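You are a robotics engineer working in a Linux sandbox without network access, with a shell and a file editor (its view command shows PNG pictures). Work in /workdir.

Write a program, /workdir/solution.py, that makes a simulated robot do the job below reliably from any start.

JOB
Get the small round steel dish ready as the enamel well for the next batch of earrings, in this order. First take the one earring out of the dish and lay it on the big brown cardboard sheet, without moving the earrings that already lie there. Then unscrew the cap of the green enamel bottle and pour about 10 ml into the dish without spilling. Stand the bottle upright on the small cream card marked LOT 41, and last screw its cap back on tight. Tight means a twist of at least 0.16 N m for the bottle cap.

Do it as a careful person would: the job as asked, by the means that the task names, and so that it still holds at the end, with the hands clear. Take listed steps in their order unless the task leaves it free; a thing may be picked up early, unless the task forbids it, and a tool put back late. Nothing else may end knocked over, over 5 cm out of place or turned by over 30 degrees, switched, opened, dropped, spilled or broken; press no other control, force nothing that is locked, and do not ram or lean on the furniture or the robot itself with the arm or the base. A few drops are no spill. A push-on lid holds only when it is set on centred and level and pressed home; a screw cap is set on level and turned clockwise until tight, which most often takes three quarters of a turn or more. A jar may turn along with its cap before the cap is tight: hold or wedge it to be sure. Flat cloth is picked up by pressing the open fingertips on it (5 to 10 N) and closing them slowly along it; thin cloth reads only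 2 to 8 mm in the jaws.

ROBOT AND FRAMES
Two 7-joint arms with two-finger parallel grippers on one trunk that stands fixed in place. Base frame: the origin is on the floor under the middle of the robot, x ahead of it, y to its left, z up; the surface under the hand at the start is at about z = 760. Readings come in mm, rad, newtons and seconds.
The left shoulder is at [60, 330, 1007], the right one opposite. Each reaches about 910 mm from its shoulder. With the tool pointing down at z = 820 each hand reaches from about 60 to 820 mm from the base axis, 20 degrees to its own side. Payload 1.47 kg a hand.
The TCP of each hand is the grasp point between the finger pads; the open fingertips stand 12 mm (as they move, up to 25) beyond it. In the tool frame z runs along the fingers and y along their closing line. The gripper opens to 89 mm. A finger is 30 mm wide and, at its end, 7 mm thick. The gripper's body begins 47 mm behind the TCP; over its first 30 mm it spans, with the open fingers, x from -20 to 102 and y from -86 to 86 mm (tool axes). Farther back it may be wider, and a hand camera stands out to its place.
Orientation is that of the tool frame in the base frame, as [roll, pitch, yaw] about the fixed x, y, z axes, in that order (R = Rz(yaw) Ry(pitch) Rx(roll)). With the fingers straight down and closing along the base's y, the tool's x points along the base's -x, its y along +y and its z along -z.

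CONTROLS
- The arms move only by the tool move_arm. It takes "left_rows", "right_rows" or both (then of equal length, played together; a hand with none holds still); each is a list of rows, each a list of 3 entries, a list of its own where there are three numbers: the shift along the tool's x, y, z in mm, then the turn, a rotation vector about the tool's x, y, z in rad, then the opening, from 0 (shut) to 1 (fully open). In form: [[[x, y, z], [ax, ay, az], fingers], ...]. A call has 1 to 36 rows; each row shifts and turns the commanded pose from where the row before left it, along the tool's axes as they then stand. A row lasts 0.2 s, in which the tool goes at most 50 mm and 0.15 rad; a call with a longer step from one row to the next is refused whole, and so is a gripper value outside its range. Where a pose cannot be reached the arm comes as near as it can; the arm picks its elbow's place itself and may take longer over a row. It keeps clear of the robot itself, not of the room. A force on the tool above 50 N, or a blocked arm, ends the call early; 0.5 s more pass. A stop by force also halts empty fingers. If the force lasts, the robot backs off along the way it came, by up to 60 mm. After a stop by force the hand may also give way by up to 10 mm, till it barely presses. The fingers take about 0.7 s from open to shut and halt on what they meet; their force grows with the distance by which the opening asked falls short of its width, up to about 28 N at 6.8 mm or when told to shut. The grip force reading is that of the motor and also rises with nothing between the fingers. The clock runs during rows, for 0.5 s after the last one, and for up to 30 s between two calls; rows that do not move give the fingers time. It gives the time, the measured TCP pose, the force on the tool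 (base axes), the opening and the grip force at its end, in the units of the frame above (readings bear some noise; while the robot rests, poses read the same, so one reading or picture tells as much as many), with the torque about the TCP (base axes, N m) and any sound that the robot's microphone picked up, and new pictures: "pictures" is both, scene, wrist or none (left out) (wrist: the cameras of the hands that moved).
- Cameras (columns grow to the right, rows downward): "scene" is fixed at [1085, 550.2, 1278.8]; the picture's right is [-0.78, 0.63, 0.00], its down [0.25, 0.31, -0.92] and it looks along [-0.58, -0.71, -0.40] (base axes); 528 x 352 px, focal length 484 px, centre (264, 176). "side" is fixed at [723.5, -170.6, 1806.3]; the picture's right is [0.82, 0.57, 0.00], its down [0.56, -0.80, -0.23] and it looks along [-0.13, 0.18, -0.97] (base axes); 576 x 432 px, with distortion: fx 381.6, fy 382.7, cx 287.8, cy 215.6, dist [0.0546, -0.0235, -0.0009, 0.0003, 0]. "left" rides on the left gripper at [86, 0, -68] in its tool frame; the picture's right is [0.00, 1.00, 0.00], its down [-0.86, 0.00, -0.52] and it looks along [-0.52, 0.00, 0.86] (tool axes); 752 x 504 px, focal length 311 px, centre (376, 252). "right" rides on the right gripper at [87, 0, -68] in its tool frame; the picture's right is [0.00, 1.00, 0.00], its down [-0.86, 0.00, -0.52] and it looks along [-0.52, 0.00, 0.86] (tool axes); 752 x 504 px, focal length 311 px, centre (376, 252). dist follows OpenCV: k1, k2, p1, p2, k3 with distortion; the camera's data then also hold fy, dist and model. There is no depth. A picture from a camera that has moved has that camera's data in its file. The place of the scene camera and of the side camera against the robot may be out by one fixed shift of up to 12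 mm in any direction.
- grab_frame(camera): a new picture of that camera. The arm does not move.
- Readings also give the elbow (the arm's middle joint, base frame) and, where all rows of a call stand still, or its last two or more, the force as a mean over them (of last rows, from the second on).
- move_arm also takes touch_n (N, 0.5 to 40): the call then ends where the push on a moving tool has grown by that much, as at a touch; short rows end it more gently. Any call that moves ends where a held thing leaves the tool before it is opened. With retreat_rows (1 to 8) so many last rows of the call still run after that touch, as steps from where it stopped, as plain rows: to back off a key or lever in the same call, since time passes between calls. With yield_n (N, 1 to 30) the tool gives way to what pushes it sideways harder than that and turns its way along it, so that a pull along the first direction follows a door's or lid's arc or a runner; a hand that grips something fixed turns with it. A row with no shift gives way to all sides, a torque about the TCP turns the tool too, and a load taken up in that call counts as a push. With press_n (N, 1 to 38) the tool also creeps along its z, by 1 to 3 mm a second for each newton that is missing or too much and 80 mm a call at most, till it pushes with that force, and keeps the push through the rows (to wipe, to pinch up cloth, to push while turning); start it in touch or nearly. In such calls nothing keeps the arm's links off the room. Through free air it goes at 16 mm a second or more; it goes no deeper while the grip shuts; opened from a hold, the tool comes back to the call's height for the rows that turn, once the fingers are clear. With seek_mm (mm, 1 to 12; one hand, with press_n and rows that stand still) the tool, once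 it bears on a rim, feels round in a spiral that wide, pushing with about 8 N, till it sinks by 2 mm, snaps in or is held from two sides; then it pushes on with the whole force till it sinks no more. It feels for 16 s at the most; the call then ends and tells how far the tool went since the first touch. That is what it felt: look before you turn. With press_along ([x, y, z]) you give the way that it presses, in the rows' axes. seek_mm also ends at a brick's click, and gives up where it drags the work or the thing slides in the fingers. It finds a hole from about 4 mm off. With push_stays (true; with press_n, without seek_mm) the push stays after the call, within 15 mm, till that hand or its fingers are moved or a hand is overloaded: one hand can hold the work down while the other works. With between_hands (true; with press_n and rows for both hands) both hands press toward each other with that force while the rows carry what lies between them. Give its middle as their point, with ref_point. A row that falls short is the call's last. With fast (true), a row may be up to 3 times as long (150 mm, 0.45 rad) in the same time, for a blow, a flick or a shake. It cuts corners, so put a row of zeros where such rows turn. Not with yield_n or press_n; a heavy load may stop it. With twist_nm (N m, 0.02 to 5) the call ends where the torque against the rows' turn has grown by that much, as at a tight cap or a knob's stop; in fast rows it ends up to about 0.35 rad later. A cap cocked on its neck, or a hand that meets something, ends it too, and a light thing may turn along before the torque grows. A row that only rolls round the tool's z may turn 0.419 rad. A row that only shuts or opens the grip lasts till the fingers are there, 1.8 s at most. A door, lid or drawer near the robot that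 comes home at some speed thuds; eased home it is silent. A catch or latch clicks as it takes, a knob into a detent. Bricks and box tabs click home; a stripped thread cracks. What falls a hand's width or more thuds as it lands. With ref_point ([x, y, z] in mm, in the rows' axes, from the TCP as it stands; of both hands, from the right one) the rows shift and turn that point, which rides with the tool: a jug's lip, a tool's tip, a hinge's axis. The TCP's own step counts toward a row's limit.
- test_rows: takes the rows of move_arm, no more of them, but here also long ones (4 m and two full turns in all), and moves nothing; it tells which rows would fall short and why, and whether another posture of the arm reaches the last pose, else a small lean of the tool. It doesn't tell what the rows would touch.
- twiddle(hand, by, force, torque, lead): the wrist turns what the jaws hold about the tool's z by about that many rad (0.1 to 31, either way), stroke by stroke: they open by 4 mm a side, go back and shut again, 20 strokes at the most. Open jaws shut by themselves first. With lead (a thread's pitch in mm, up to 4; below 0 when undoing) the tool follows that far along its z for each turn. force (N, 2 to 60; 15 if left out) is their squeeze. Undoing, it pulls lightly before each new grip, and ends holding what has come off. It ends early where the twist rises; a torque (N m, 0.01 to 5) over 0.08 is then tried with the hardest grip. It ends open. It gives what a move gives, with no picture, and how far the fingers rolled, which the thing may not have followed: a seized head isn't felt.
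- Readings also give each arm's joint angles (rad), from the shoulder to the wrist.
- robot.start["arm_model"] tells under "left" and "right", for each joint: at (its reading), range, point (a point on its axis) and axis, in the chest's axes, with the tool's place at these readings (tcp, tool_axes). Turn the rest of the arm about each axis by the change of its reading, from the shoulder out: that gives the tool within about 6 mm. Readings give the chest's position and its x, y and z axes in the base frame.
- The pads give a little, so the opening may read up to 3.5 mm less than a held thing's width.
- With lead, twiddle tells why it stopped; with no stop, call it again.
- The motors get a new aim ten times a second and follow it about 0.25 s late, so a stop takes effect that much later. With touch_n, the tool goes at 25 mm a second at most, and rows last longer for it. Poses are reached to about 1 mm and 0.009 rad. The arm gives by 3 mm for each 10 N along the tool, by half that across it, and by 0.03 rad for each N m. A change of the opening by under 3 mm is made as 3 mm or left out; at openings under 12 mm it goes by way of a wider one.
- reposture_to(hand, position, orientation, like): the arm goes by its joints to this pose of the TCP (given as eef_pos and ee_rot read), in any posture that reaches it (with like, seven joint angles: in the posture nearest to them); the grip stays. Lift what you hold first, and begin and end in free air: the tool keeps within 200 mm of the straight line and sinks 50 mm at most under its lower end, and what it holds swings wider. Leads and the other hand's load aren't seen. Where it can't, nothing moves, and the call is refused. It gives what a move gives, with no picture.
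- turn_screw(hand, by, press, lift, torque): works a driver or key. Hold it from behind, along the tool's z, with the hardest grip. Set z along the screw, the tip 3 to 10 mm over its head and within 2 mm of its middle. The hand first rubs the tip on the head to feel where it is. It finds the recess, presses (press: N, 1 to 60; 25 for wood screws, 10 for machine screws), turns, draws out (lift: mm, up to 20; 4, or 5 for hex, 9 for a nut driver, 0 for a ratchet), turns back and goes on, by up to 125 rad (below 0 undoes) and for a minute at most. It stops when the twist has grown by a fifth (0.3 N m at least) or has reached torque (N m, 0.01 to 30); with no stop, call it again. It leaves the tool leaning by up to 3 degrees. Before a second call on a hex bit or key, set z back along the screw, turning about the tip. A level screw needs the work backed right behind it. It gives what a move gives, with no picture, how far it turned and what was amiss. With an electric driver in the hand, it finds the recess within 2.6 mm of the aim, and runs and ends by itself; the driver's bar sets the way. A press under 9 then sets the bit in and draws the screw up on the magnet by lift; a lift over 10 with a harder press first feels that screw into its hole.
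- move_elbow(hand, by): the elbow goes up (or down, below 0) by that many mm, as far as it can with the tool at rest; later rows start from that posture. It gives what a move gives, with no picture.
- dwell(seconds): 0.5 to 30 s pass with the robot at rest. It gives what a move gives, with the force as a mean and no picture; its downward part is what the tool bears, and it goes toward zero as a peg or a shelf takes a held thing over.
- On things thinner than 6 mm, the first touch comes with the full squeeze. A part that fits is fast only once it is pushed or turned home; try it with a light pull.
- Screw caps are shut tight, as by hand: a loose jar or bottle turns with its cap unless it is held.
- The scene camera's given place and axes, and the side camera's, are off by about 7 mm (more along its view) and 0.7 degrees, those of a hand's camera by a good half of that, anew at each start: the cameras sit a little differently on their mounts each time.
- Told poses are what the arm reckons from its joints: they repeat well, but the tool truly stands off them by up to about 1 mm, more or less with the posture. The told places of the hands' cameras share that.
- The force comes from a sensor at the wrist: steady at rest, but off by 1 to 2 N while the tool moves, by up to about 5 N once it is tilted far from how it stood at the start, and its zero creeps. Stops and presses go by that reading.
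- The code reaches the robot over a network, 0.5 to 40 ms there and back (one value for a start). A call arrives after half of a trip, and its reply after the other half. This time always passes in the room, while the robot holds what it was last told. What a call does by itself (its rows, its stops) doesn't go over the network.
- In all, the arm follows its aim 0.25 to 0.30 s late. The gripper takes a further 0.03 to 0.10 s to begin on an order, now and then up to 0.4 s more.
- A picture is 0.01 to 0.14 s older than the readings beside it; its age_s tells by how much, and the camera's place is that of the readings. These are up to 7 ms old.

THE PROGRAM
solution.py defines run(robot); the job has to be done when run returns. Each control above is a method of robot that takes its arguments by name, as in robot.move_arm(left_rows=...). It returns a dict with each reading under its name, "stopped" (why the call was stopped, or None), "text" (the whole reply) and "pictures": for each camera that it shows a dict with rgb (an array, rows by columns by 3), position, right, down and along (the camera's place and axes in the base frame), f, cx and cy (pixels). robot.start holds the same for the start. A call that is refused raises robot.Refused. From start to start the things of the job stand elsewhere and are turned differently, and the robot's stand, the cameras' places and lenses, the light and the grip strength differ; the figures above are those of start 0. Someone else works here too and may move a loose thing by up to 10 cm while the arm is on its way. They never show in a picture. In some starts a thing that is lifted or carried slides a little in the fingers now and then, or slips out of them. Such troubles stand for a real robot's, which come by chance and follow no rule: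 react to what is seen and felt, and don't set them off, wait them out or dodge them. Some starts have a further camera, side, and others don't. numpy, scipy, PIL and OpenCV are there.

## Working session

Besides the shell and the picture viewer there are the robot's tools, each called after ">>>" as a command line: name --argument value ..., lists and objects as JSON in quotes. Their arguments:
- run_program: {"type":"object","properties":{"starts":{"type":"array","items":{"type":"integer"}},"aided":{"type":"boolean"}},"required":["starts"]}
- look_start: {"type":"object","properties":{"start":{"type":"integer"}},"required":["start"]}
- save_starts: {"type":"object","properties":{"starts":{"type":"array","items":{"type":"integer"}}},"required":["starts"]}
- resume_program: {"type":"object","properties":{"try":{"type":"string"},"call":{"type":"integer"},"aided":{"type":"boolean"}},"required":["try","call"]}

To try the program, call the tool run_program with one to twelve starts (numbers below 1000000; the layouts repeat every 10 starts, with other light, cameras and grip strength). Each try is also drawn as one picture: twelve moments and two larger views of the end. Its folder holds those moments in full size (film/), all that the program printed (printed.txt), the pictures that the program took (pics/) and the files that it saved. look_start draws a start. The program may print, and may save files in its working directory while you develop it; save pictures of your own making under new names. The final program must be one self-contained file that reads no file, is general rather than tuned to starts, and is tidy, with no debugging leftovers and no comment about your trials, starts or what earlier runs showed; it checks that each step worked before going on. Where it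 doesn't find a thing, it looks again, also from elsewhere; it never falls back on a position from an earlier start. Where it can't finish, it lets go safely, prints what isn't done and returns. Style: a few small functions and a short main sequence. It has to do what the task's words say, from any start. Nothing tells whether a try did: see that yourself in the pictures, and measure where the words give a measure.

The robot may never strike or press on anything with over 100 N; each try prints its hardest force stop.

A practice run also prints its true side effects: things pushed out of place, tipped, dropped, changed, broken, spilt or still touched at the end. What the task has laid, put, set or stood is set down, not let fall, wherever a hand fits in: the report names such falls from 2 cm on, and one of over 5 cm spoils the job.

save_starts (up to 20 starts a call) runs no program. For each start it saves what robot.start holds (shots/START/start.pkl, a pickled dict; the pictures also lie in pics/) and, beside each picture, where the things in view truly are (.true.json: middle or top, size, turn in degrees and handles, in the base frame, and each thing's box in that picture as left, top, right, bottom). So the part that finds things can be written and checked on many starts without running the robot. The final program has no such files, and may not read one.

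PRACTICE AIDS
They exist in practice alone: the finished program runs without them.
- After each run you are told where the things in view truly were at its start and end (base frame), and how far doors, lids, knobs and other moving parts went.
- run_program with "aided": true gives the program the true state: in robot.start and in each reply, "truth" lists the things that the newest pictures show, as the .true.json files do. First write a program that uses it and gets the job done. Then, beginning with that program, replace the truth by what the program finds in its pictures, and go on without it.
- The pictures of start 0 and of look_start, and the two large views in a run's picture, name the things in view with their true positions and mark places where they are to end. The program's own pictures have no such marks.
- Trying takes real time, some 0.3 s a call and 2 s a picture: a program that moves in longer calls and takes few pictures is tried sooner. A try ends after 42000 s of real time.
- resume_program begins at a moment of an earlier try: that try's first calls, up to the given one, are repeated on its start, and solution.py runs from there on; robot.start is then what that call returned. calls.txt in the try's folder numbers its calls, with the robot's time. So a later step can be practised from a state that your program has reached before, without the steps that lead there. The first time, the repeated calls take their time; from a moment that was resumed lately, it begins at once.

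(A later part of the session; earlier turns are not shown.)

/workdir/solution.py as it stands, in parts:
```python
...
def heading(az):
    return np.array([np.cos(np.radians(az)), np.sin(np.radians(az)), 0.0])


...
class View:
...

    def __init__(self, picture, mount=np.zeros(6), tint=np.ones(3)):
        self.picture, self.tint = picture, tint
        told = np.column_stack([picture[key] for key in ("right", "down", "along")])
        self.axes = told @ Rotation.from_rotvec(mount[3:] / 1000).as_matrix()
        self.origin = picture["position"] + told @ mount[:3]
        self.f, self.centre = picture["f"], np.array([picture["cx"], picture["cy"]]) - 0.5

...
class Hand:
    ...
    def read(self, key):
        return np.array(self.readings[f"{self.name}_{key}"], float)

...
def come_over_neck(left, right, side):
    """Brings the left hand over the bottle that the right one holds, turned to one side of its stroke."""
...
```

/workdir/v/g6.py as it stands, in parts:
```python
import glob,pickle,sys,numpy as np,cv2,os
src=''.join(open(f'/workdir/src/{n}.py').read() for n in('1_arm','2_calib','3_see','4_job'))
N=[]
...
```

```bash
cd /workdir && cat src/2_calib.py
```

```text
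def bench_pattern(view, points):
    """The bench's fine pattern as seen from above, and where the view truly shows it."""
    grey = view.sample(points).mean(2)
    u, v = np.moveaxis(view.pixels(points), -1, 0)
    clear = (u > 5) & (u < view.rgb.shape[1] - 5) & (v > 5) & (v < 270)
    return blur(grey, 1.2) - blur(grey, 7), clear


def peak_offset(three):
    return (three[0] - three[2]) / (2 * (three[0] - 2 * three[1] + three[2]) - 1e-9)


def matching_pixels(first, second, centre, size=20, reach=18):
    """Pairs of pixels at which two views show the same spot of the bench."""
    points = grid(centre, 260, 1.0)
    (a, clear_a), (b, clear_b) = bench_pattern(first, points), bench_pattern(second, points)
    pairs, wide = [], size + reach
    for row in range(wide, len(points) - wide, 20):
        for col in range(wide, len(points) - wide, 20):
            patch = np.s_[row - size:row + size + 1, col - size:col + size + 1]
            if not (clear_a[patch].all() and clear_b[patch].all()):
                continue
            around = b[row - wide:row + wide + 1, col - wide:col + wide + 1]
            score = cv2.matchTemplate(around, a[patch], cv2.TM_CCOEFF_NORMED)
            y, x = np.unravel_index(score.argmax(), score.shape)
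            if score[y, x] > 0.7 and 0 < min(x, y) and max(x, y) < 2 * reach:
                shift = [x - reach + peak_offset(score[y, x - 1:x + 2]), y - reach + peak_offset(score[y - 1:y + 2, x]), 0]
                pairs.append((first.pixels(points[row, col]), second.pixels(points[row, col] + shift)))
    return np.reshape(pairs, (-1, 2, 2))


def fit_mount(pictures, centre):
    """The shift (mm) and turn (mrad) of a camera on its mount that make its pictures of the bench agree."""
    spread = np.r_[3, 3, 5, 5, 5, 5, np.tile([0.6, 0.6, 0.6, 1.5, 1.5, 1.5], len(pictures))]
    errors = np.zeros(len(spread))  # the mount's, then the arm's own at each picture

    def views(errors):
        return [View(picture, errors[:6] + own) for picture, own in zip(pictures, errors[6:].reshape(-1, 6))]

    def misfit(errors, pairs):
        seen = views(errors)
        gaps = [seen[j].pixels(seen[i].points(p[:, 0], TABLE)) - p[:, 1] for (i, j), p in pairs.items()]
        return np.r_[np.concatenate(gaps).ravel(), 1.5 * errors / spread]

    for _ in range(2):
        seen = views(errors)
        pairs = {(i, j): matching_pixels(seen[i], seen[j], centre) for i in range(len(seen)) for j in range(i)}
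        errors = least_squares(misfit, errors, loss="soft_l1", f_scale=0.5, args=(pairs,)).x
    note('calib',np.round(errors[:6],1),[len(p) for p in pairs.values()])
    return errors[:6]


def bench_tint(pictures):
    """The colour in which a camera shows the grey bench."""
    colours = np.concatenate([picture["rgb"][:270:4, ::4].reshape(-1, 3) for picture in pictures]) + 1.0
    return np.median(colours / colours.mean(1, keepdims=True), axis=0)
```

```bash
cd /workdir && cat src/3_see.py
```

```text
def outlines(mask, least_area):
    """The outlines of a mask's larger patches, the largest first."""
    found, _ = cv2.findContours(mask.astype(np.uint8), cv2.RETR_EXTERNAL, cv2.CHAIN_APPROX_SIMPLE)
    return sorted((c for c in found if cv2.contourArea(c) >= least_area), key=cv2.contourArea, reverse=True)


def best_point(points, score):
    return points[np.unravel_index(score.argmax(), score.shape)]


def find_dish(view, near, half=230, least=0.6):
    """The middle of the dish's rim: where the edges of the picture run round a circle of its size."""
    points = grid(at(near, DISH_RIM), half, 1.0)
    red, green, blue = np.moveaxis(np.log(view.sample(points) + 10), -1, 0)
    edges = sum((cv2.Sobel(layer, -1, 1, 0) + 1j * cv2.Sobel(layer, -1, 0, 1)) ** 2 for layer in ((red + green + blue) / 3, 2 * (red - blue)))
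    edges /= abs(edges) + 0.05
    spoke = grid(np.zeros(3), 45, 1.0) @ [1, 1j, 0]
    ring = np.exp(-(abs(spoke) - DISH_RADIUS) ** 2 + 2j * np.angle(spoke))
    score = sum(cv2.filter2D(part(edges).astype(float), -1, part(ring), borderType=cv2.BORDER_CONSTANT) for part in (np.real, np.imag))
    score /= abs(ring).sum()
    note('      dish',best_point(points, score),score.max().round(2))
    return best_point(points, score) if score.max() > least else None


def find_card(view, near):
    """The middle of the bright rectangle of the card's size."""
    points = grid(at(near, TABLE), 280, 1.0)
    unprinted = cv2.morphologyEx(view.sample(points).mean(2), cv2.MORPH_CLOSE, np.ones((3, 3)))
    grey = cv2.morphologyEx(unprinted, cv2.MORPH_OPEN, np.ones((3, 3)))
    for level in range(230, 80, -10):
        for outline in outlines(grey > level, 0.5 * np.prod(CARD_SIDES)):
            middle, sides, _ = cv2.minAreaRect(outline)
            if np.abs(np.sort(sides) - CARD_SIDES).max() < 7:
                note('      card',(points[0, 0] + at(middle, 0)).round(1),np.round(sides),level)
                return points[0, 0] + at(middle, 0)
    return None


def is_cardboard(colours):
    red, green, blue = np.moveaxis(colours, -1, 0)
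    return (red - blue > 0.12 * (red + blue) + 2) & (abs(2 * green - red - blue) < 0.55 * (red - blue))


def find_free_spot(view, near):
    """A place with bare cardboard all round it, close to near and in easy reach of the right hand."""
    points = grid(at(near, SHEET_TOP), 330, 1.0)
    bare = cv2.medianBlur(is_cardboard(blur(view.sample(points), 1.0)).astype(np.uint8), 7)
    room = cv2.distanceTransform(np.pad(bare, 1), cv2.DIST_L2, 5)[1:-1, 1:-1]
    way, stretch = (np.linalg.norm(points - at(place, SHEET_TOP), axis=2) for place in (near, SHOULDER * [1, -1]))
    score = np.where(room >= 36, room.clip(0, 48) - 0.2 * way - 0.2 * (stretch - 670).clip(0), -np.inf)
    note('      spot',best_point(points, score),room.max().round())
    return best_point(points, score) if room.max() >= 36 else None


def find_stone(view, near, half=130, least=0.135):
    """The earring's green stone, the only small green speck about."""
    points = grid(near, half, 0.5)
    red, green, blue = np.moveaxis(blur(view.sample(points), 1.0), -1, 0)
    greenness = (green - np.maximum(red, blue)) / (green + 30)
    speck = greenness - cv2.morphologyEx(greenness.clip(0), cv2.MORPH_OPEN, np.ones((17, 17)))
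    speck[blur((greenness > 0.1).astype(np.float32), 14) > 0.15] = 0
    note('      stone',best_point(points, speck),speck.max().round(2))
    return best_point(points, speck) if speck.max() > least else None


def earring_pose(view, stone):
    """The middle of the earring and the bearing of its straight wire, from the loop beside the stone."""
    colours = view.sample(grid(stone, 20, 0.25))
    thin = np.linalg.norm(blur(colours, 1.0) - cv2.medianBlur(colours.clip(0, 255).astype(np.uint8), 17), axis=2)
    thin = blur(np.minimum(thin, 25), 2.5)
    loop = np.r_[np.linspace(-4, 5, 10) - 10j, 5.3 - 1j * np.linspace(3, 9, 7), -4 - 5.6j + 4.4j * np.exp(1j * np.linspace(0.3, 3, 12))]

    def fit(pose):
        az, flip = pose
        wire = 80.5 + 80.5j + 4 * (flip * loop.real + 1j * loop.imag) * np.exp(1j * np.radians(az))
        return thin[wire.imag.astype(int), wire.real.astype(int)].mean()

    az, flip = max(((az, flip) for az in range(0, 360, 4) for flip in (1, -1)), key=fit)
    note('      earring',az,flip,fit((az,flip)).round(1))
    return stone - 1.2 * flip * heading(az) - 5.3 * heading(az + 90), az


def is_bottle_green(colours):
    red, green, blue = np.moveaxis(colours, -1, 0)
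    return (green - red > 0.16 * green + 3) & (green - blue > 0.02 * green) & (blue - red > -0.1 * green)


def shadow(view, shape, foot, axis):
    """The part of the picture that a round thing of this shape covers."""
    circle = CIRCLE[:, :2] @ np.linalg.svd([axis])[2][1:]
    canvas = np.zeros(view.rgb.shape[:2], np.uint8)
    for part in shape:
        corners = view.pixels(np.concatenate([foot + height * axis + radius * circle for height, radius in part]))
        hull = cv2.convexHull((16 * corners.clip(-2000, 3000)).astype(np.int32))
        cv2.fillConvexPoly(canvas, hull, 1, cv2.LINE_8, 4)
    return canvas


def fit_outline(view, gain, shape, pixel, az):
    """The gain, foot and axis of the shape at its best place: standing (az None), or lying with its top near az."""
    length, radius = np.concatenate(shape).max(0)
    height, unknowns = (length / 2, 2) if az is None else (radius, 3)

    def pose(p):
        axis = UP if az is None else heading(p[2])
        return at(p, TABLE + height) - length / 2 * axis, axis

    starts = np.r_[view.points(pixel, TABLE + height)[:2], az or 0] + [[-8, -5, 0], [8, -5, 0], [0, 9, -20], [0, 0, 25]]
    fit = minimize(lambda p: -cv2.sumElems(gain * shadow(view, shape, *pose(p)))[0], starts[0, :unknowns], method="Nelder-Mead",
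                   options={"initial_simplex": starts[:unknowns + 1, :unknowns], "xatol": 0.1, "fatol": 5})
    return -fit.fun * (1.03 if az is None else 1), *pose(fit.x)


def find_green(view, near, shape=CAPPED, bearings=(None, *range(0, 360, 60))):
    """The foot and the axis of the green bottle or its cap, from the green patch that fills its outline best."""
    green = is_bottle_green(blur(view.rgb, 0.7))
    gain = blur(np.where(green, 1, -0.3).astype(np.float32), 0.8)
    best, found = 0.55, None
    for patch in outlines(green, 150)[:4]:
        pixel = patch.reshape(-1, 2).mean(0)
        if apart(view.points(pixel, TABLE + 40), near) > 400:
            continue
        _, foot, axis = max((fit_outline(view, gain, shape, pixel, az) for az in bearings), key=lambda fit: fit[0])
        covered = shadow(view, shape, foot, axis)
        halo = cv2.dilate(covered, np.ones((21, 21))) - cv2.dilate(covered, np.ones((5, 5)))
        match = cv2.mean(green.astype(np.uint8), covered)[0] - 3 * cv2.mean(green.astype(np.uint8), halo)[0]
        note('      green',foot.round(1),axis.round(2),round(match,2))
        if match > best:
            best, found = match, (foot, axis)
    return found


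def find_bottle(view, near, shape=CAPPED):
    """The foot of the standing green bottle."""
    found = find_green(view, near, shape, [None])
    return found and found[0]


def find_cap(view, near):
    """The loose cap and the way its top faces: down if it shows its dark hollow, and taken as away if it is on its side."""
    found = find_green(view, near, CAP)
    if found is None or view.pixels(found[0])[1] < 40:  # at the picture's edge it could be the bottle's foot
        return None
    foot, axis = found
    if axis is not UP:
        return foot + 7 * axis, axis * np.sign(-axis @ view.axes[:, 1])
    hollow, rim = (np.median(view.sample(foot + 14 * UP + radius * CIRCLE[None])[..., 1]) for radius in (4, 12))
    note('      hollow',hollow,rim)
    return foot, UP if hollow > 0.8 * rim else -UP


def find_sag(view, foot, axis):
    """How far the held bottle has slid along its axis from where it was taken."""
    gain = np.where(is_bottle_green(blur(view.rgb, 0.7)), 1, -1)
    return max(range(-2, 30), key=lambda sag: (gain * shadow(view, UNCAPPED, foot - sag * axis, axis)).sum())


def enamel_in(view, dish, bottle):
    """The millilitres in the dish, from the disc that fits the puddle best. Glints and the bottle may hide a part."""
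    points = grid(at(dish, DISH_FLOOR + 3), 38, 0.5)
    _, green, blue = np.moveaxis(blur(view.sample(points), 1.0), -1, 0)
    hidden = view.sample(points, cv2.dilate(bottle, np.ones((25, 25)))) > 0
    purity = np.where(hidden, 0, (green - blue) / (green + 8))
    vivid = purity > max(0.68 * np.percentile(purity, 95), 0.5)
    puddle = cv2.morphologyEx(vivid.astype(np.uint8), cv2.MORPH_OPEN, np.ones((9, 9))) > 0
    if puddle.sum() < 200:
        return 0.0
    gain = np.where(puddle, 1, np.where(hidden | vivid | (green > 1.1 * np.median(green[puddle])), -0.15, -1))

    def misfit(disc):
        return -(gain * (disc[2] + 0.5 - np.linalg.norm(points[..., :2] - disc[:2], axis=2)).clip(0, 1)).sum()

    start = np.r_[points[puddle].mean(0)[:2], np.sqrt(puddle.sum() / np.pi) / 2]
    radius = minimize(misfit, start, method="Nelder-Mead", options={"initial_simplex": start + 3 * np.eye(4, 3), "xatol": 0.05, "fatol": 1}).x[2]
    note('      puddle r',radius.round(1))
    depth = 3.2 + 0.05 * radius
    return np.pi * radius ** 2 * depth / 1000
```

```bash
cd /workdir && cat src/4_job.py
```

```text
REST_POSTURE = {"left": [0.57, -0.51, -0.38, 2.25, -0.18, 1.38, -2.87], "right": [1.13, -0.51, -0.44, 2.03, -0.21, 1.58, -2.4]}
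LEVEL_POSTURE = [0.5, 0.6, -0.4, 2.4, 1.8, 1.7, -2.9]
LEVEL = 84  # the right hand's tilt while the bottle in it is upright
GRIP_HEIGHT, GRIP_SHORT = 51, 9  # where its TCP then is: above the bottle's foot, short of its axis
FOOT = attitude(0, LEVEL).T @ [GRIP_SHORT, 0, -GRIP_HEIGHT]
LIP = attitude(0, LEVEL).T @ [GRIP_SHORT + 10, 0, 92 - GRIP_HEIGHT]
AXIS = attitude(0, LEVEL).T @ UP
PADS = 12 * UP
ASIDE = np.array([380.0, 170.0, TABLE])  # where the left hand waits with the cap
ROOMY = np.array([370.0, -170.0, TABLE])  # where the left hand has room to stand a fallen thing up
BACK = np.array([440.0, -330.0, 930.0])  # where the right hand waits
STROKE = 76
WANTED_ML = 10.0
TIGHT_NM = 0.2


def persist(tries, step, *args):
    """Runs a step, and again from its beginning as long as it meets trouble."""
    for left in reversed(range(tries)):
        try:
            return step(*args)
        except Trouble as trouble:
            note('!! TROUBLE',step.__name__,trouble)
            if not left:
                raise


def locate(hand, find, name, az, tilt, distance, height=0):
    """Looks for a thing where it last was, then from farther off and from other sides."""
    guess = hand.where[name]
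    for x, y, turn, farther in ((0, 0, 0, 0), (0, 0, 0, 130), (-90, 90, -25, 170), (90, 90, 15, 170), (90, -90, -25, 170), (-90, -90, 15, 170)):
        found = find(hand.look_at(guess + [x, y, height], az + turn, tilt, distance + farther), guess)
        if found is not None:
            return found
    raise Trouble(f"the {name} is not to be seen")


def park(hand, az):
    hand.rise(950)
    hand.go([380, 290 * hand.side, 1000], az, 0)


def free_place(where):
    """A bare place where both hands reach well, with room for the right wrist short of the bench's raised end."""
    places = [np.array([450, max(y, where["dish"][1] - 85), TABLE]) for y in (-150, -80, 0, 70)]
    return max(places, key=lambda place: min(apart(place, where["card"]) - 100, apart(place, where["dish"]) - 120, 0))


def set_down(hand, place, hang, az=None, tilt=None):
    """Carries a thing that hangs up to hang below the fingertips over all else, and lets it go once it rests."""
    height = TABLE + hang + (120 if apart(hand.tips, place) > 40 else 25)
    hand.go(at(hand.tips, height), point=TIPS, step=20)
    hand.reach(at(place, height), az, None, TIPS, step=25)
    hand.reach(at(place, TABLE + hang + 20), None, tilt, TIPS)
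    if not hand.holds or not hand.touch_down(hang + 25, 2) or not hand.holds:
        raise Trouble(f"the {hand.cargo} slipped")
    hand.grip(50)
    hand.rise(930)


def survey(hand, stations, middle):
    """Looks over the bench and learns from it how the camera is mounted and tinted."""
    pictures = [hand.look_at(at(xy, TABLE), az, tilt, distance).picture for xy, az, tilt, distance in stations]
    hand.mount, hand.tint = fit_mount(pictures, middle), bench_tint(pictures)
    return [View(picture, hand.mount, hand.tint) for picture in pictures]


def first_sight(views, find, middle):
    return next((found for view in views if (found := find(view, middle)) is not None), middle)


def look_around(left, right):
    for hand in (left, right):
        hand.gap = 24
        park(hand, None)
        hand.reposture(hand.pos, 180, 0, REST_POSTURE[hand.name])
    middle = np.array([560.0, 100, TABLE])
    views = survey(left, (((470, 120), 190, 0, 310), ((560, 60), 270, 35, 310), ((670, 130), 345, 25, 420)), middle)
    park(left, 340)
    left.where["bottle"] = first_sight(views[::-1], find_bottle, middle + [120, 50, 0])
    middle = np.array([560.0, -100, TABLE])
    views += survey(right, (((460, -110), 170, 0, 300), ((620, -130), 30, 15, 400), ((560, -60), 90, 35, 270)), middle)
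    for name, find in (("dish", find_dish), ("card", find_card), ("sheet", find_free_spot)):
        right.where[name] = first_sight(views[::-1], find, middle)
    note('WHERE',right.where)


def look_at_earring(hand):
    """The earring's stone, the dish if it lies in that, and a close view from above."""
    hand.rise(835)
    az, _ = hand.lean_toward(hand.where["earring"])
    stone = locate(hand, find_stone, "earring", az, 15, 145)
    for _ in range(2):
        hand.where["earring"], view = stone, hand.look_at(stone, az, 15, 145)
        dish = find_dish(view, stone, 70, 0.4)
        dish = dish if dish is not None and apart(dish, stone) < DISH_RADIUS else None
        stone = find_stone(view, at(stone, 2.5 + (TABLE if dish is None else DISH_FLOOR)))
        if stone is None:
            raise Trouble("the earring has moved")
        if apart(stone, hand.where["earring"]) < 20:
            break
    return stone, dish, view


def pinch_pose(stone, dish, view):
    """Where and how to pinch: across the earring's loop, or as near to that as the dish's wall allows."""
    middle, best = earring_pose(view, stone)
    if dish is None:
        return at(middle, TABLE), best
    spot = at(dish + (middle - dish) * 10 / max(apart(middle, dish), 10), DISH_FLOOR)
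    return spot, min(range(best - 90, best + 90, 6), key=lambda az: (max(abs((middle - spot) @ heading(az + 90)), 3), abs(az - best)))


def pinch_earring(hand, stone, dish, view):
    """Closes the fingertips on the earring while they press on what it lies on."""
    spot, az = pinch_pose(stone, dish, view)
    hand.rise(835)
    hand.reach(at(spot, 832), (az + 80) % 180 - 80, 0)
    again = find_stone(hand.look(), stone, 25, 0.02)
    if again is None or apart(again, stone) > 5:
        raise Trouble("the earring has moved")
    if hand.go(spot + TIPS + 6 * UP, step=5, touch_n=2.5) or not hand.touch_down(14, 1.5) or hand.tips[2] > spot[2] + 5:
        raise Trouble("the fingers did not come down beside the earring")
    hand.play([STILL] * 3, press_n=4)
    hand.cargo = "earring"
    hand.grip(0, press_n=4)
    hand.rise(826)
    if not hand.holds:
        raise Trouble("the fingers missed the earring")


def lay_earring(hand, spot):
    hand.reach(at(spot, SHEET_TOP + 36), *hand.lean_toward(spot), TIPS, step=30)
    if is_cardboard(hand.look().sample(grid(spot + 18 * heading(hand.angles[0]), 10, 1.0))).mean() < 0.8:
        raise Trouble("the sheet has moved")
    hand.go(at(spot, SHEET_TOP + 18), point=TIPS, step=5, touch_n=2.5)
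    if not hand.touch_down(26, 1):
        raise Trouble("the earring did not reach the sheet")
    hand.go(hand.pos + 2 * UP)
    hand.grip(24)


def earring_is_laid(stone, dish, view):
    return dish is None and is_cardboard(view.sample(grid(stone, 14, 1.0))).mean() > 0.7


def carry_earring(hand):
    """One go at it, from wherever the earring is: done once it is seen lying on the cardboard."""
    hand.rise(835)
    hand.gap = 0 if hand.holds else 24
    az, _ = hand.lean_toward(hand.where["sheet"])
    hand.where["sheet"] = spot = locate(hand, lambda view, _: find_free_spot(view, hand.where["dish"]), "sheet", az, 20, 230)
    if not hand.holds:
        sighting = look_at_earring(hand)
        if earring_is_laid(*sighting):
            return
        pinch_earring(hand, *sighting)
    lay_earring(hand, spot)
    if not earring_is_laid(*look_at_earring(hand)):
        raise Trouble("the earring is not on the sheet")


def move_earring(left, right):
    right.where["dish"] = dish = locate(right, find_dish, "dish", 45, 15, 220)
    right.where["earring"] = at(dish, DISH_FLOOR + 2.5)
    persist(9, carry_earring, right)


def take_off_bench(hand, name, middle, az, tilt):
    """Takes a low thing with the very ends of the fingers."""
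    hand.gap = 56
    hand.reach(at(middle, TABLE + 130), az, tilt, TIPS, step=30)
    if not hand.go(at(middle, TABLE + 40), point=TIPS, step=5, touch_n=2):
        hand.touch_down(50, 2)
    hand.go(hand.pos + UP)
    hand.take(name, 21, 30 if name == "cap" else 38)


def turn_up(hand, name, middle, az):
    """Brings a fallen thing nearer, and turns its side toward az to the top if the arm reaches for that."""
    out, lean = hand.lean_toward(middle)
    if hand.lean_toward(middle + 90 * heading(az))[1] < 10:
        take_off_bench(hand, name, middle, az, -20)
        set_down(hand, ROOMY, 50, 305, 70)
    else:
        take_off_bench(hand, name, middle, out + np.clip((az - out + 90) % 180 - 90, -40, 40), lean + 10)
        set_down(hand, ROOMY, 50, 305)


def find_upright(hand, find, name, length):
    """The foot of the bottle or the cap, which is first turned upright if it has fallen over."""
    for _ in range(6):
        hand.gap = 42
        hand.rise(930)
        az, tilt = hand.lean_toward(hand.where[name])
        foot, top = locate(hand, find, name, az, max(tilt, 35), 260, 60)
        hand.where[name] = middle = at(foot + top * length / 2, TABLE)
        if top[2] > 0:
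            return foot
        turn_up(hand, name, middle, hand.bearing(middle - hand.where["bottle"] if top[2] else top))
    raise Trouble(f"the {name} does not stay upright")


def take_by_cap(hand, foot):
    az, tilt = hand.lean_toward(foot)
    tilt = max(tilt, 10)
    for back, leeway in ((55, 12), (22, 6)):
        hand.reach(at(foot, TABLE + 90 + back / 5) - back * attitude(az, tilt)[:, 2], az, tilt, PADS)
        seen = find_bottle(hand.look(), foot)
        if seen is None or apart(seen, foot) > leeway:
            hand.go(hand.pos - 40 * hand.axes[:, 2])
            raise Trouble("the bottle has moved")
        foot = seen
    if hand.go(at(foot, TABLE + 90), az, tilt, PADS, step=5, touch_n=4):
        raise Trouble("the fingers came down on the bottle")
    hand.take("bottle", 21, 33)


def fetch_bottle(hand):
    """Stands the closed bottle where both hands can work on it."""
    place = free_place(hand.where)
    if not hand.holds:
        foot = find_upright(hand, find_green, "bottle", 95)
        if apart(foot, place) > 30:
            take_by_cap(hand, foot)
    if hand.holds:
        set_down(hand, place, 85)
    hand.go(at(place + [0, 130, 0], 990), 420, 0)


def free_side(place, dish):
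    """The bearing on which the level right hand comes to a place clear of the dish."""
    def room(az):
        return min(apart(place - behind * heading(az), dish) for behind in range(0, 260, 20))
    return max((80, 70, 55, 95), key=lambda az: min(room(az), 100))


def foot_of(hand):
    return hand.pos + hand.axes @ (FOOT - hand.sag * AXIS)


def see_sag(hand):
    hand.sag = find_sag(hand.look(), hand.pos + hand.axes @ FOOT, hand.axes @ AXIS)
    note('   SAG',hand.sag)


def step_back(hand):
    hand.grip(70)
    hand.go(hand.pos - 60 * hand.axes[:, 2] + 15 * UP)


def stand_back(hand):
    """Takes the level right hand out of the left one's way."""
    step_back(hand)
    hand.rise(920)
    hand.go(BACK, 80, LEVEL)


def hold_bottle(hand, shape):
    """Takes the standing bottle round its body, unless the hand has it already."""
    if hand.holds:
        return
    step_back(hand)
    az = free_side(hand.where["bottle"], hand.where["dish"])
    foot = locate(hand, lambda view, near: find_bottle(view, near, shape), "bottle", az, 65, 230, 55)
    az = free_side(foot, hand.where["dish"])
    for short, leeway in ((75, 12), (30, 6)):
        hand.where["bottle"] = foot
        hand.reach(foot - short * heading(az), az, LEVEL, FOOT)
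        foot = find_bottle(hand.look(), foot, shape)
        if foot is None or apart(foot, hand.where["bottle"]) > leeway:
            raise Trouble("the bottle has moved")
    hand.reach(foot, az, LEVEL, FOOT, step=10)
    hand.take("bottle", 27, 36)


def hand_over_bottle(left, right):
    stand_back(right)
    persist(5, fetch_bottle, left)
    persist(2, hold_bottle, right, CAPPED)


def come_over_neck(left, right, side):
    """Brings the left hand over the bottle that the right one holds, turned to one side of its stroke."""
    foot = foot_of(right)
    left.rise(925)
    left.reach(at(foot, 930), right.angles[0] + 360 + side * STROKE / 2, 0, step=30)
    left.reach(foot + 134 * UP)
    return foot


def resists_pull(left):
    return left.go(left.pos + 9 * UP, step=1, touch_n=4)


def unscrew(left, right):
    """Turns the cap stroke by stroke, until it follows a light pull or the fingers find the neck bare."""
    left.gap = 36
    foot = come_over_neck(left, right, -1)
    az = left.angles[0]
    if left.go(foot + 106 * UP, step=5, touch_n=5):
        raise Trouble("the fingers came down on the cap")
    for stroke in range(12):
        height = 106 + 0.8 * min(stroke, 4)
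        left.take("cap", 17, 31)
        if left.read("opening") < 23.5:
            left.grip(36)
            return left.rise(925)
        left.go(foot + (height + 1) * UP, az + STROKE, 0)
        if stroke >= 3 and not resists_pull(left):
            return left.rise(925)
        left.grip(36)
        left.go(foot + (height + 0.8) * UP, az, 0)
    raise Trouble("the cap does not come off")


def open_bottle(left, right):
    for name, find in (("dish", find_dish), ("card", find_card)):
        right.where[name] = locate(right, find, name, 70, 25, 260)
    right.go(BACK + [0, 60, 30], 80, 60)
    right.reposture(BACK + [0, 60, -15], 80, LEVEL, LEVEL_POSTURE)
    persist(3, hand_over_bottle, left, right)
    persist(3, unscrew, left, right)
    persist(2, left.go, (left.pos + at(ASIDE, 880)) / 2, 430, 0)
    persist(2, left.go, at(ASIDE, 830))


def carry_bottle(hand, place):
    """Carries the open bottle upright and just clear of the bench, by a lane beside the dish."""
    x, lane = foot_of(hand)[0], hand.where["dish"][1] - 80
    hand.rise(TABLE + GRIP_HEIGHT + 18)
    for xy in ((x, lane), (place[0], lane), place):
        see_sag(hand)
        hand.reach(at(xy, TABLE + 18), free_side(place, hand.where["dish"]), LEVEL, FOOT - hand.sag * AXIS)


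def tip(hand, dish, angle, turn=7):
    """Tips the bottle by angle from upright, with its lip low over the dish and its body clear of the rim."""
    slant = np.radians(np.clip(angle, 40, 100))
    height = max(DISH_RIM + 8 + 46 / np.tan(slant) + 6 / np.sin(slant), DISH_RIM + 16)
    hand.go(at(dish + [0, 5, 0], height), 90, LEVEL - angle, LIP - hand.sag * AXIS, step=20, turn=turn)


def gauge(hand, dish):
    view = hand.look()
    seen = find_dish(view, dish, 70, 0.4)
    if seen is None or apart(seen, dish) > 12:
        raise Trouble("the dish has moved")
    return enamel_in(view, seen, shadow(view, UNCAPPED, foot_of(hand), hand.axes @ AXIS))


def pour_portion(hand):
    """Tips the bottle little by little while it watches the puddle, and tips it back in time."""
    persist(3, hold_bottle, hand, UNCAPPED)
    carry_bottle(hand, hand.where["dish"] - [0, 80, 0])
    hand.where["dish"] = dish = locate(hand, find_dish, "dish", 90, 45, 220)
    see_sag(hand)
    tip(hand, dish, 45)
    try:
        angle, growth = 64, 0
        tip(hand, dish, angle)
        poured = gauge(hand, dish)
        while poured + 0.5 * growth < WANTED_ML - 0.4 and angle < 130:
            if growth < 0.2:
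                angle += 2 if poured < 0.5 else 1
                tip(hand, dish, angle)
            else:
                time.sleep(0.25)
            before, poured = poured, gauge(hand, dish)
            growth = poured - before
            note('   ANGLE',angle,'ml',round(poured,1))
        tip(hand, dish, angle - 25, turn=8.4)
        hand.play([STILL] * 5)
        poured = gauge(hand, dish)
        note('POURED',poured)
    finally:
        tip(hand, dish, 45)
    if poured < WANTED_ML - 1.5:
        raise Trouble(f"only {poured:.0f} ml are in the dish")


def pour(left, right):
    persist(4, pour_portion, right)


def stand_bottle(hand, place):
    carry_bottle(hand, place)
    if not hand.touch_down(40, 2):
        raise Trouble("the bottle did not come to stand")
    step_back(hand)


def set_on_card(hand):
    """Stands the bottle on the card, sees that it stands there and takes hold of it again."""
    persist(3, hold_bottle, hand, UNCAPPED)
    stand_bottle(hand, hand.where["card"])
    hand.where["card"] = card = locate(hand, find_card, "card", hand.angles[0], 55, 250)
    persist(3, hold_bottle, hand, UNCAPPED)
    if apart(foot_of(hand), card) > 22:
        raise Trouble("the bottle does not stand on the card")


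def stand_on_card(left, right):
    persist(4, set_on_card, right)


def pick_up_cap(hand):
    if hand.holds:
        set_down(hand, ROOMY, 50)
    cap = find_upright(hand, find_cap, "cap", 0)
    take_off_bench(hand, "cap", cap, hand.bearing(cap - hand.where["bottle"]), 0)
    hand.rise(925)


def start_cap(left, right):
    """Sets the cap on the neck and turns it till the thread holds it; a lost cap is first picked up again."""
    if not left.holds:
        stand_back(right)
        persist(4, pick_up_cap, left)
    if not right.holds:
        left.go(at(ASIDE, 925), 430, 0)
        persist(3, hold_bottle, right, UNCAPPED)
    foot = come_over_neck(left, right, 1)
    left.touch_down(32, 2)
    note('   touch',left.pos[2]-foot[2])
    if not left.holds:
        raise Trouble("the cap slipped")
    left.play([STILL] * 3, press_n=4, seek_mm=5)
    note('   seated',left.pos[2]-foot[2])
    left.roll(STROKE, 10, press_n=3, twist_nm=TIGHT_NM)
    if not resists_pull(left):
        raise Trouble("the thread does not take the cap")


def tighten(left, right):
    """Turns the started cap stroke by stroke until it is tight; tells how far that was."""
    az, turned = right.angles[0] + 360 + STROKE / 2, 0
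    for _ in range(12):
        left.grip(36)
        left.go(at(left.pos, foot_of(right)[2] + 108), az, 0)
        left.take("cap", 23.5, 31)
        idle = left.read("moment")[2]
        left.roll(STROKE, 10, press_n=3, twist_nm=TIGHT_NM + 0.05)
        turned += az - left.angles[0]
        twist = idle - left.read("moment")[2]
        note('   turned',turned,'twist',twist,'z',left.pos[2]-foot_of(right)[2])
        if twist >= TIGHT_NM:
            left.grip(36)
            return turned
    raise Trouble("the cap does not get tight")


def screw_on(left, right):
    persist(5, start_cap, left, right)
    if tighten(left, right) < STROKE:
        unscrew(left, right)
        raise Trouble("the cap sat askew")


def close_bottle(left, right):
    persist(2, screw_on, left, right)
    park(left, 420)
    step_back(right)
    if apart(locate(right, find_bottle, "bottle", right.angles[0], 55, 280, 40), right.where["card"]) > 28:
        raise Trouble("the bottle has left the card")


def let_go(hand):
    """Sets down whatever the hand still holds, and lifts it clear."""
    by_its_body = hand.holds and hand.name == "right" and hand.cargo == "bottle"
    if by_its_body and foot_of(hand)[2] < TABLE + 5:
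        step_back(hand)
    elif by_its_body:
        stand_bottle(hand, hand.where["card"])
    elif hand.holds:
        set_down(hand, ASIDE if hand.name == "left" else ROOMY, 85)
    hand.rise(950)


STEPS = (
    ("find the things", look_around),
    ("lay the earring on the sheet", move_earring),
    ("open the green bottle", open_bottle),
    ("pour 10 ml into the dish", pour),
    ("stand the bottle on the card", stand_on_card),
    ("screw the cap on tight", close_bottle),
)


def run(robot):
    readings, where = dict(robot.start), {}
    left, right = Hand(robot, "left", readings, where), Hand(robot, "right", readings, where)
    for i, (_, step) in enumerate(STEPS):
        try:
            note('=====',step.__name__)
            step(left, right)
            pickle.dump((where,left.mount,left.tint,right.mount,right.tint,left.gap,right.gap),open(f'state{i}.pkl','wb'))
        except (Trouble, robot.Refused) as trouble:
            for hand in (left, right):
                with suppress(Trouble, robot.Refused):
                    persist(2, let_go, hand)
            print(f"Not done: {', '.join(name for name, _ in STEPS[i:])} ({trouble}).")
            return
    print("Done.")
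```

```bash
cd /workdir && cat > final.py <<'EOF'
import re,ast,sys
parts=[open(f'src/{n}.py').read() for n in ('1_arm','2_calib','3_see','4_job')]
src='\n\n\n'.join(p.strip('\n') for p in parts)+'\n'
out=[]
for line in src.split('\n'):
    if re.match(r'\s*(note\(|log\(self|aim\(|keep\(|pickle\.dump)',line): continue
    out.append(line)
s='\n'.join(out)
s=s.replace("        except Trouble as trouble:\n            if not left:","        except Trouble:\n            if not left:")
s=s.replace("    foot = come_over_neck(left, right, 1)\n","    come_over_neck(left, right, 1)\n")
open('solution.py','w').write(s)
t=ast.parse(s)
# unused names
names=[n.id for n in ast.walk(t) if isinstance(n,ast.Name) and isinstance(n.ctx,ast.Load)]+[n.attr for n in ast.walk(t) if isinstance(n,ast.Attribute)]
for n in ast.walk(t):
    if isinstance(n,(ast.FunctionDef,ast.ClassDef)) and n.name not in names and n.name not in('run','__init__'): print('unused def',n.name)
    if isinstance(n,ast.FunctionDef):
        loads={m.id for m in ast.walk(n) if isinstance(m,ast.Name) and isinstance(m.ctx,ast.Load)}
        for m in ast.walk(n):
            if isinstance(m,ast.Name) and isinstance(m.ctx,ast.Store) and m.id not in loads and m.id!='_': print('unused local',n.name,m.id)
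        for a in n.args.args:
            if a.arg not in loads and a.arg!='self': print('unused arg',n.name,a.arg)
for n in t.body:
    if isinstance(n,ast.Assign):
        for m in ast.walk(n):
            if isinstance(m,ast.Name) and isinstance(m.ctx,ast.Store) and m.id not in names: print('unused const',m.id)
print(len(s.split('\n')),'lines; longest',max(map(len,s.split('\n'))))
EOF
python final.py && python -m py_compile solution.py && grep -nE "note|pickle|truth|keep\(|aim\(|open\(" solution.py; python -m pyflakes solution.py 2>&1 | head; awk 'length>130{print FILENAME": "FNR": "length}' solution.py
```

```text
unused arg move_earring left
unused arg pour left
unused arg stand_on_card left
933 lines; longest 145
python3.13: No module named pyflakes
solution.py: 282: 142
solution.py: 286: 135
solution.py: 334: 136
solution.py: 434: 145
solution.py: 468: 144
solution.py: 547: 134
```

```bash
cd /workdir && cp -r src old/src_ctx7a && python - <<'EOF'
def sub(f,a,b):
    s=open(f).read(); assert s.count(a)==1,(f,a); open(f,'w').write(s.replace(a,b))
f='src/3_see.py'
sub(f,"""    edges = sum((cv2.Sobel(layer, -1, 1, 0) + 1j * cv2.Sobel(layer, -1, 0, 1)) ** 2 for layer in ((red + green + blue) / 3, 2 * (red - blue)))
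""","""    layers = (red + green + blue) / 3, 2 * (red - blue)
    edges = sum((cv2.Sobel(layer, -1, 1, 0) + 1j * cv2.Sobel(layer, -1, 0, 1)) ** 2 for layer in layers)
""")
sub(f,"""    score = sum(cv2.filter2D(part(edges).astype(float), -1, part(ring), borderType=cv2.BORDER_CONSTANT) for part in (np.real, np.imag))
    score /= abs(ring).sum()
""","""    score = sum(cv2.filter2D(part(edges).astype(float), -1, part(ring), borderType=cv2.BORDER_CONSTANT)
                for part in (np.real, np.imag)) / abs(ring).sum()
""")
sub(f,"""    loop = np.r_[np.linspace(-4, 5, 10) - 10j, 5.3 - 1j * np.linspace(3, 9, 7), -4 - 5.6j + 4.4j * np.exp(1j * np.linspace(0.3, 3, 12))]
""","""    bend = -4 - 5.6j + 4.4j * np.exp(1j * np.linspace(0.3, 3, 12))
    loop = np.r_[np.linspace(-4, 5, 10) - 10j, 5.3 - 1j * np.linspace(3, 9, 7), bend]
""")
sub(f,"""    radius = minimize(misfit, start, method="Nelder-Mead", options={"initial_simplex": start + 3 * np.eye(4, 3), "xatol": 0.05, "fatol": 1}).x[2]
""","""    radius = minimize(misfit, start, method="Nelder-Mead",
                      options={"initial_simplex": start + 3 * np.eye(4, 3), "xatol": 0.05, "fatol": 1}).x[2]
""")
f='src/4_job.py'
sub(f,"""    for x, y, turn, farther in ((0, 0, 0, 0), (0, 0, 0, 130), (-90, 90, -25, 170), (90, 90, 15, 170), (90, -90, -25, 170), (-90, -90, 15, 170)):
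""","""    for x, y, turn, farther in OUTLOOKS:
""")
sub(f,"""STROKE = 76
""","""OUTLOOKS = ((0, 0, 0, 0), (0, 0, 0, 130), (-90, 90, -25, 170), (90, 90, 15, 170), (90, -90, -25, 170), (-90, -90, 15, 170))
STROKE = 76
""")
sub(f,"""    return spot, min(range(best - 90, best + 90, 6), key=lambda az: (max(abs((middle - spot) @ heading(az + 90)), 3), abs(az - best)))
""","""    bearings = range(best - 90, best + 90, 6)
    return spot, min(bearings, key=lambda az: (max(abs((middle - spot) @ heading(az + 90)), 3), abs(az - best)))
""")
sub(f,"""    for left in reversed(range(tries)):""","""    for remaining in reversed(range(tries)):""")
sub(f,"""            if not left:
                raise""","""            if not remaining:
                raise""")
s=open('final.py').read().replace("if not left:","if not remaining:"); open('final.py','w').write(s)
EOF
python final.py && python -m py_compile solution.py && grep -n "as trouble" solution.py; cp solution.py old/final_a.py
```

```text
unused arg move_earring left
unused arg pour left
unused arg stand_on_card left
938 lines; longest 129
931:        except (Trouble, robot.Refused) as trouble:
```

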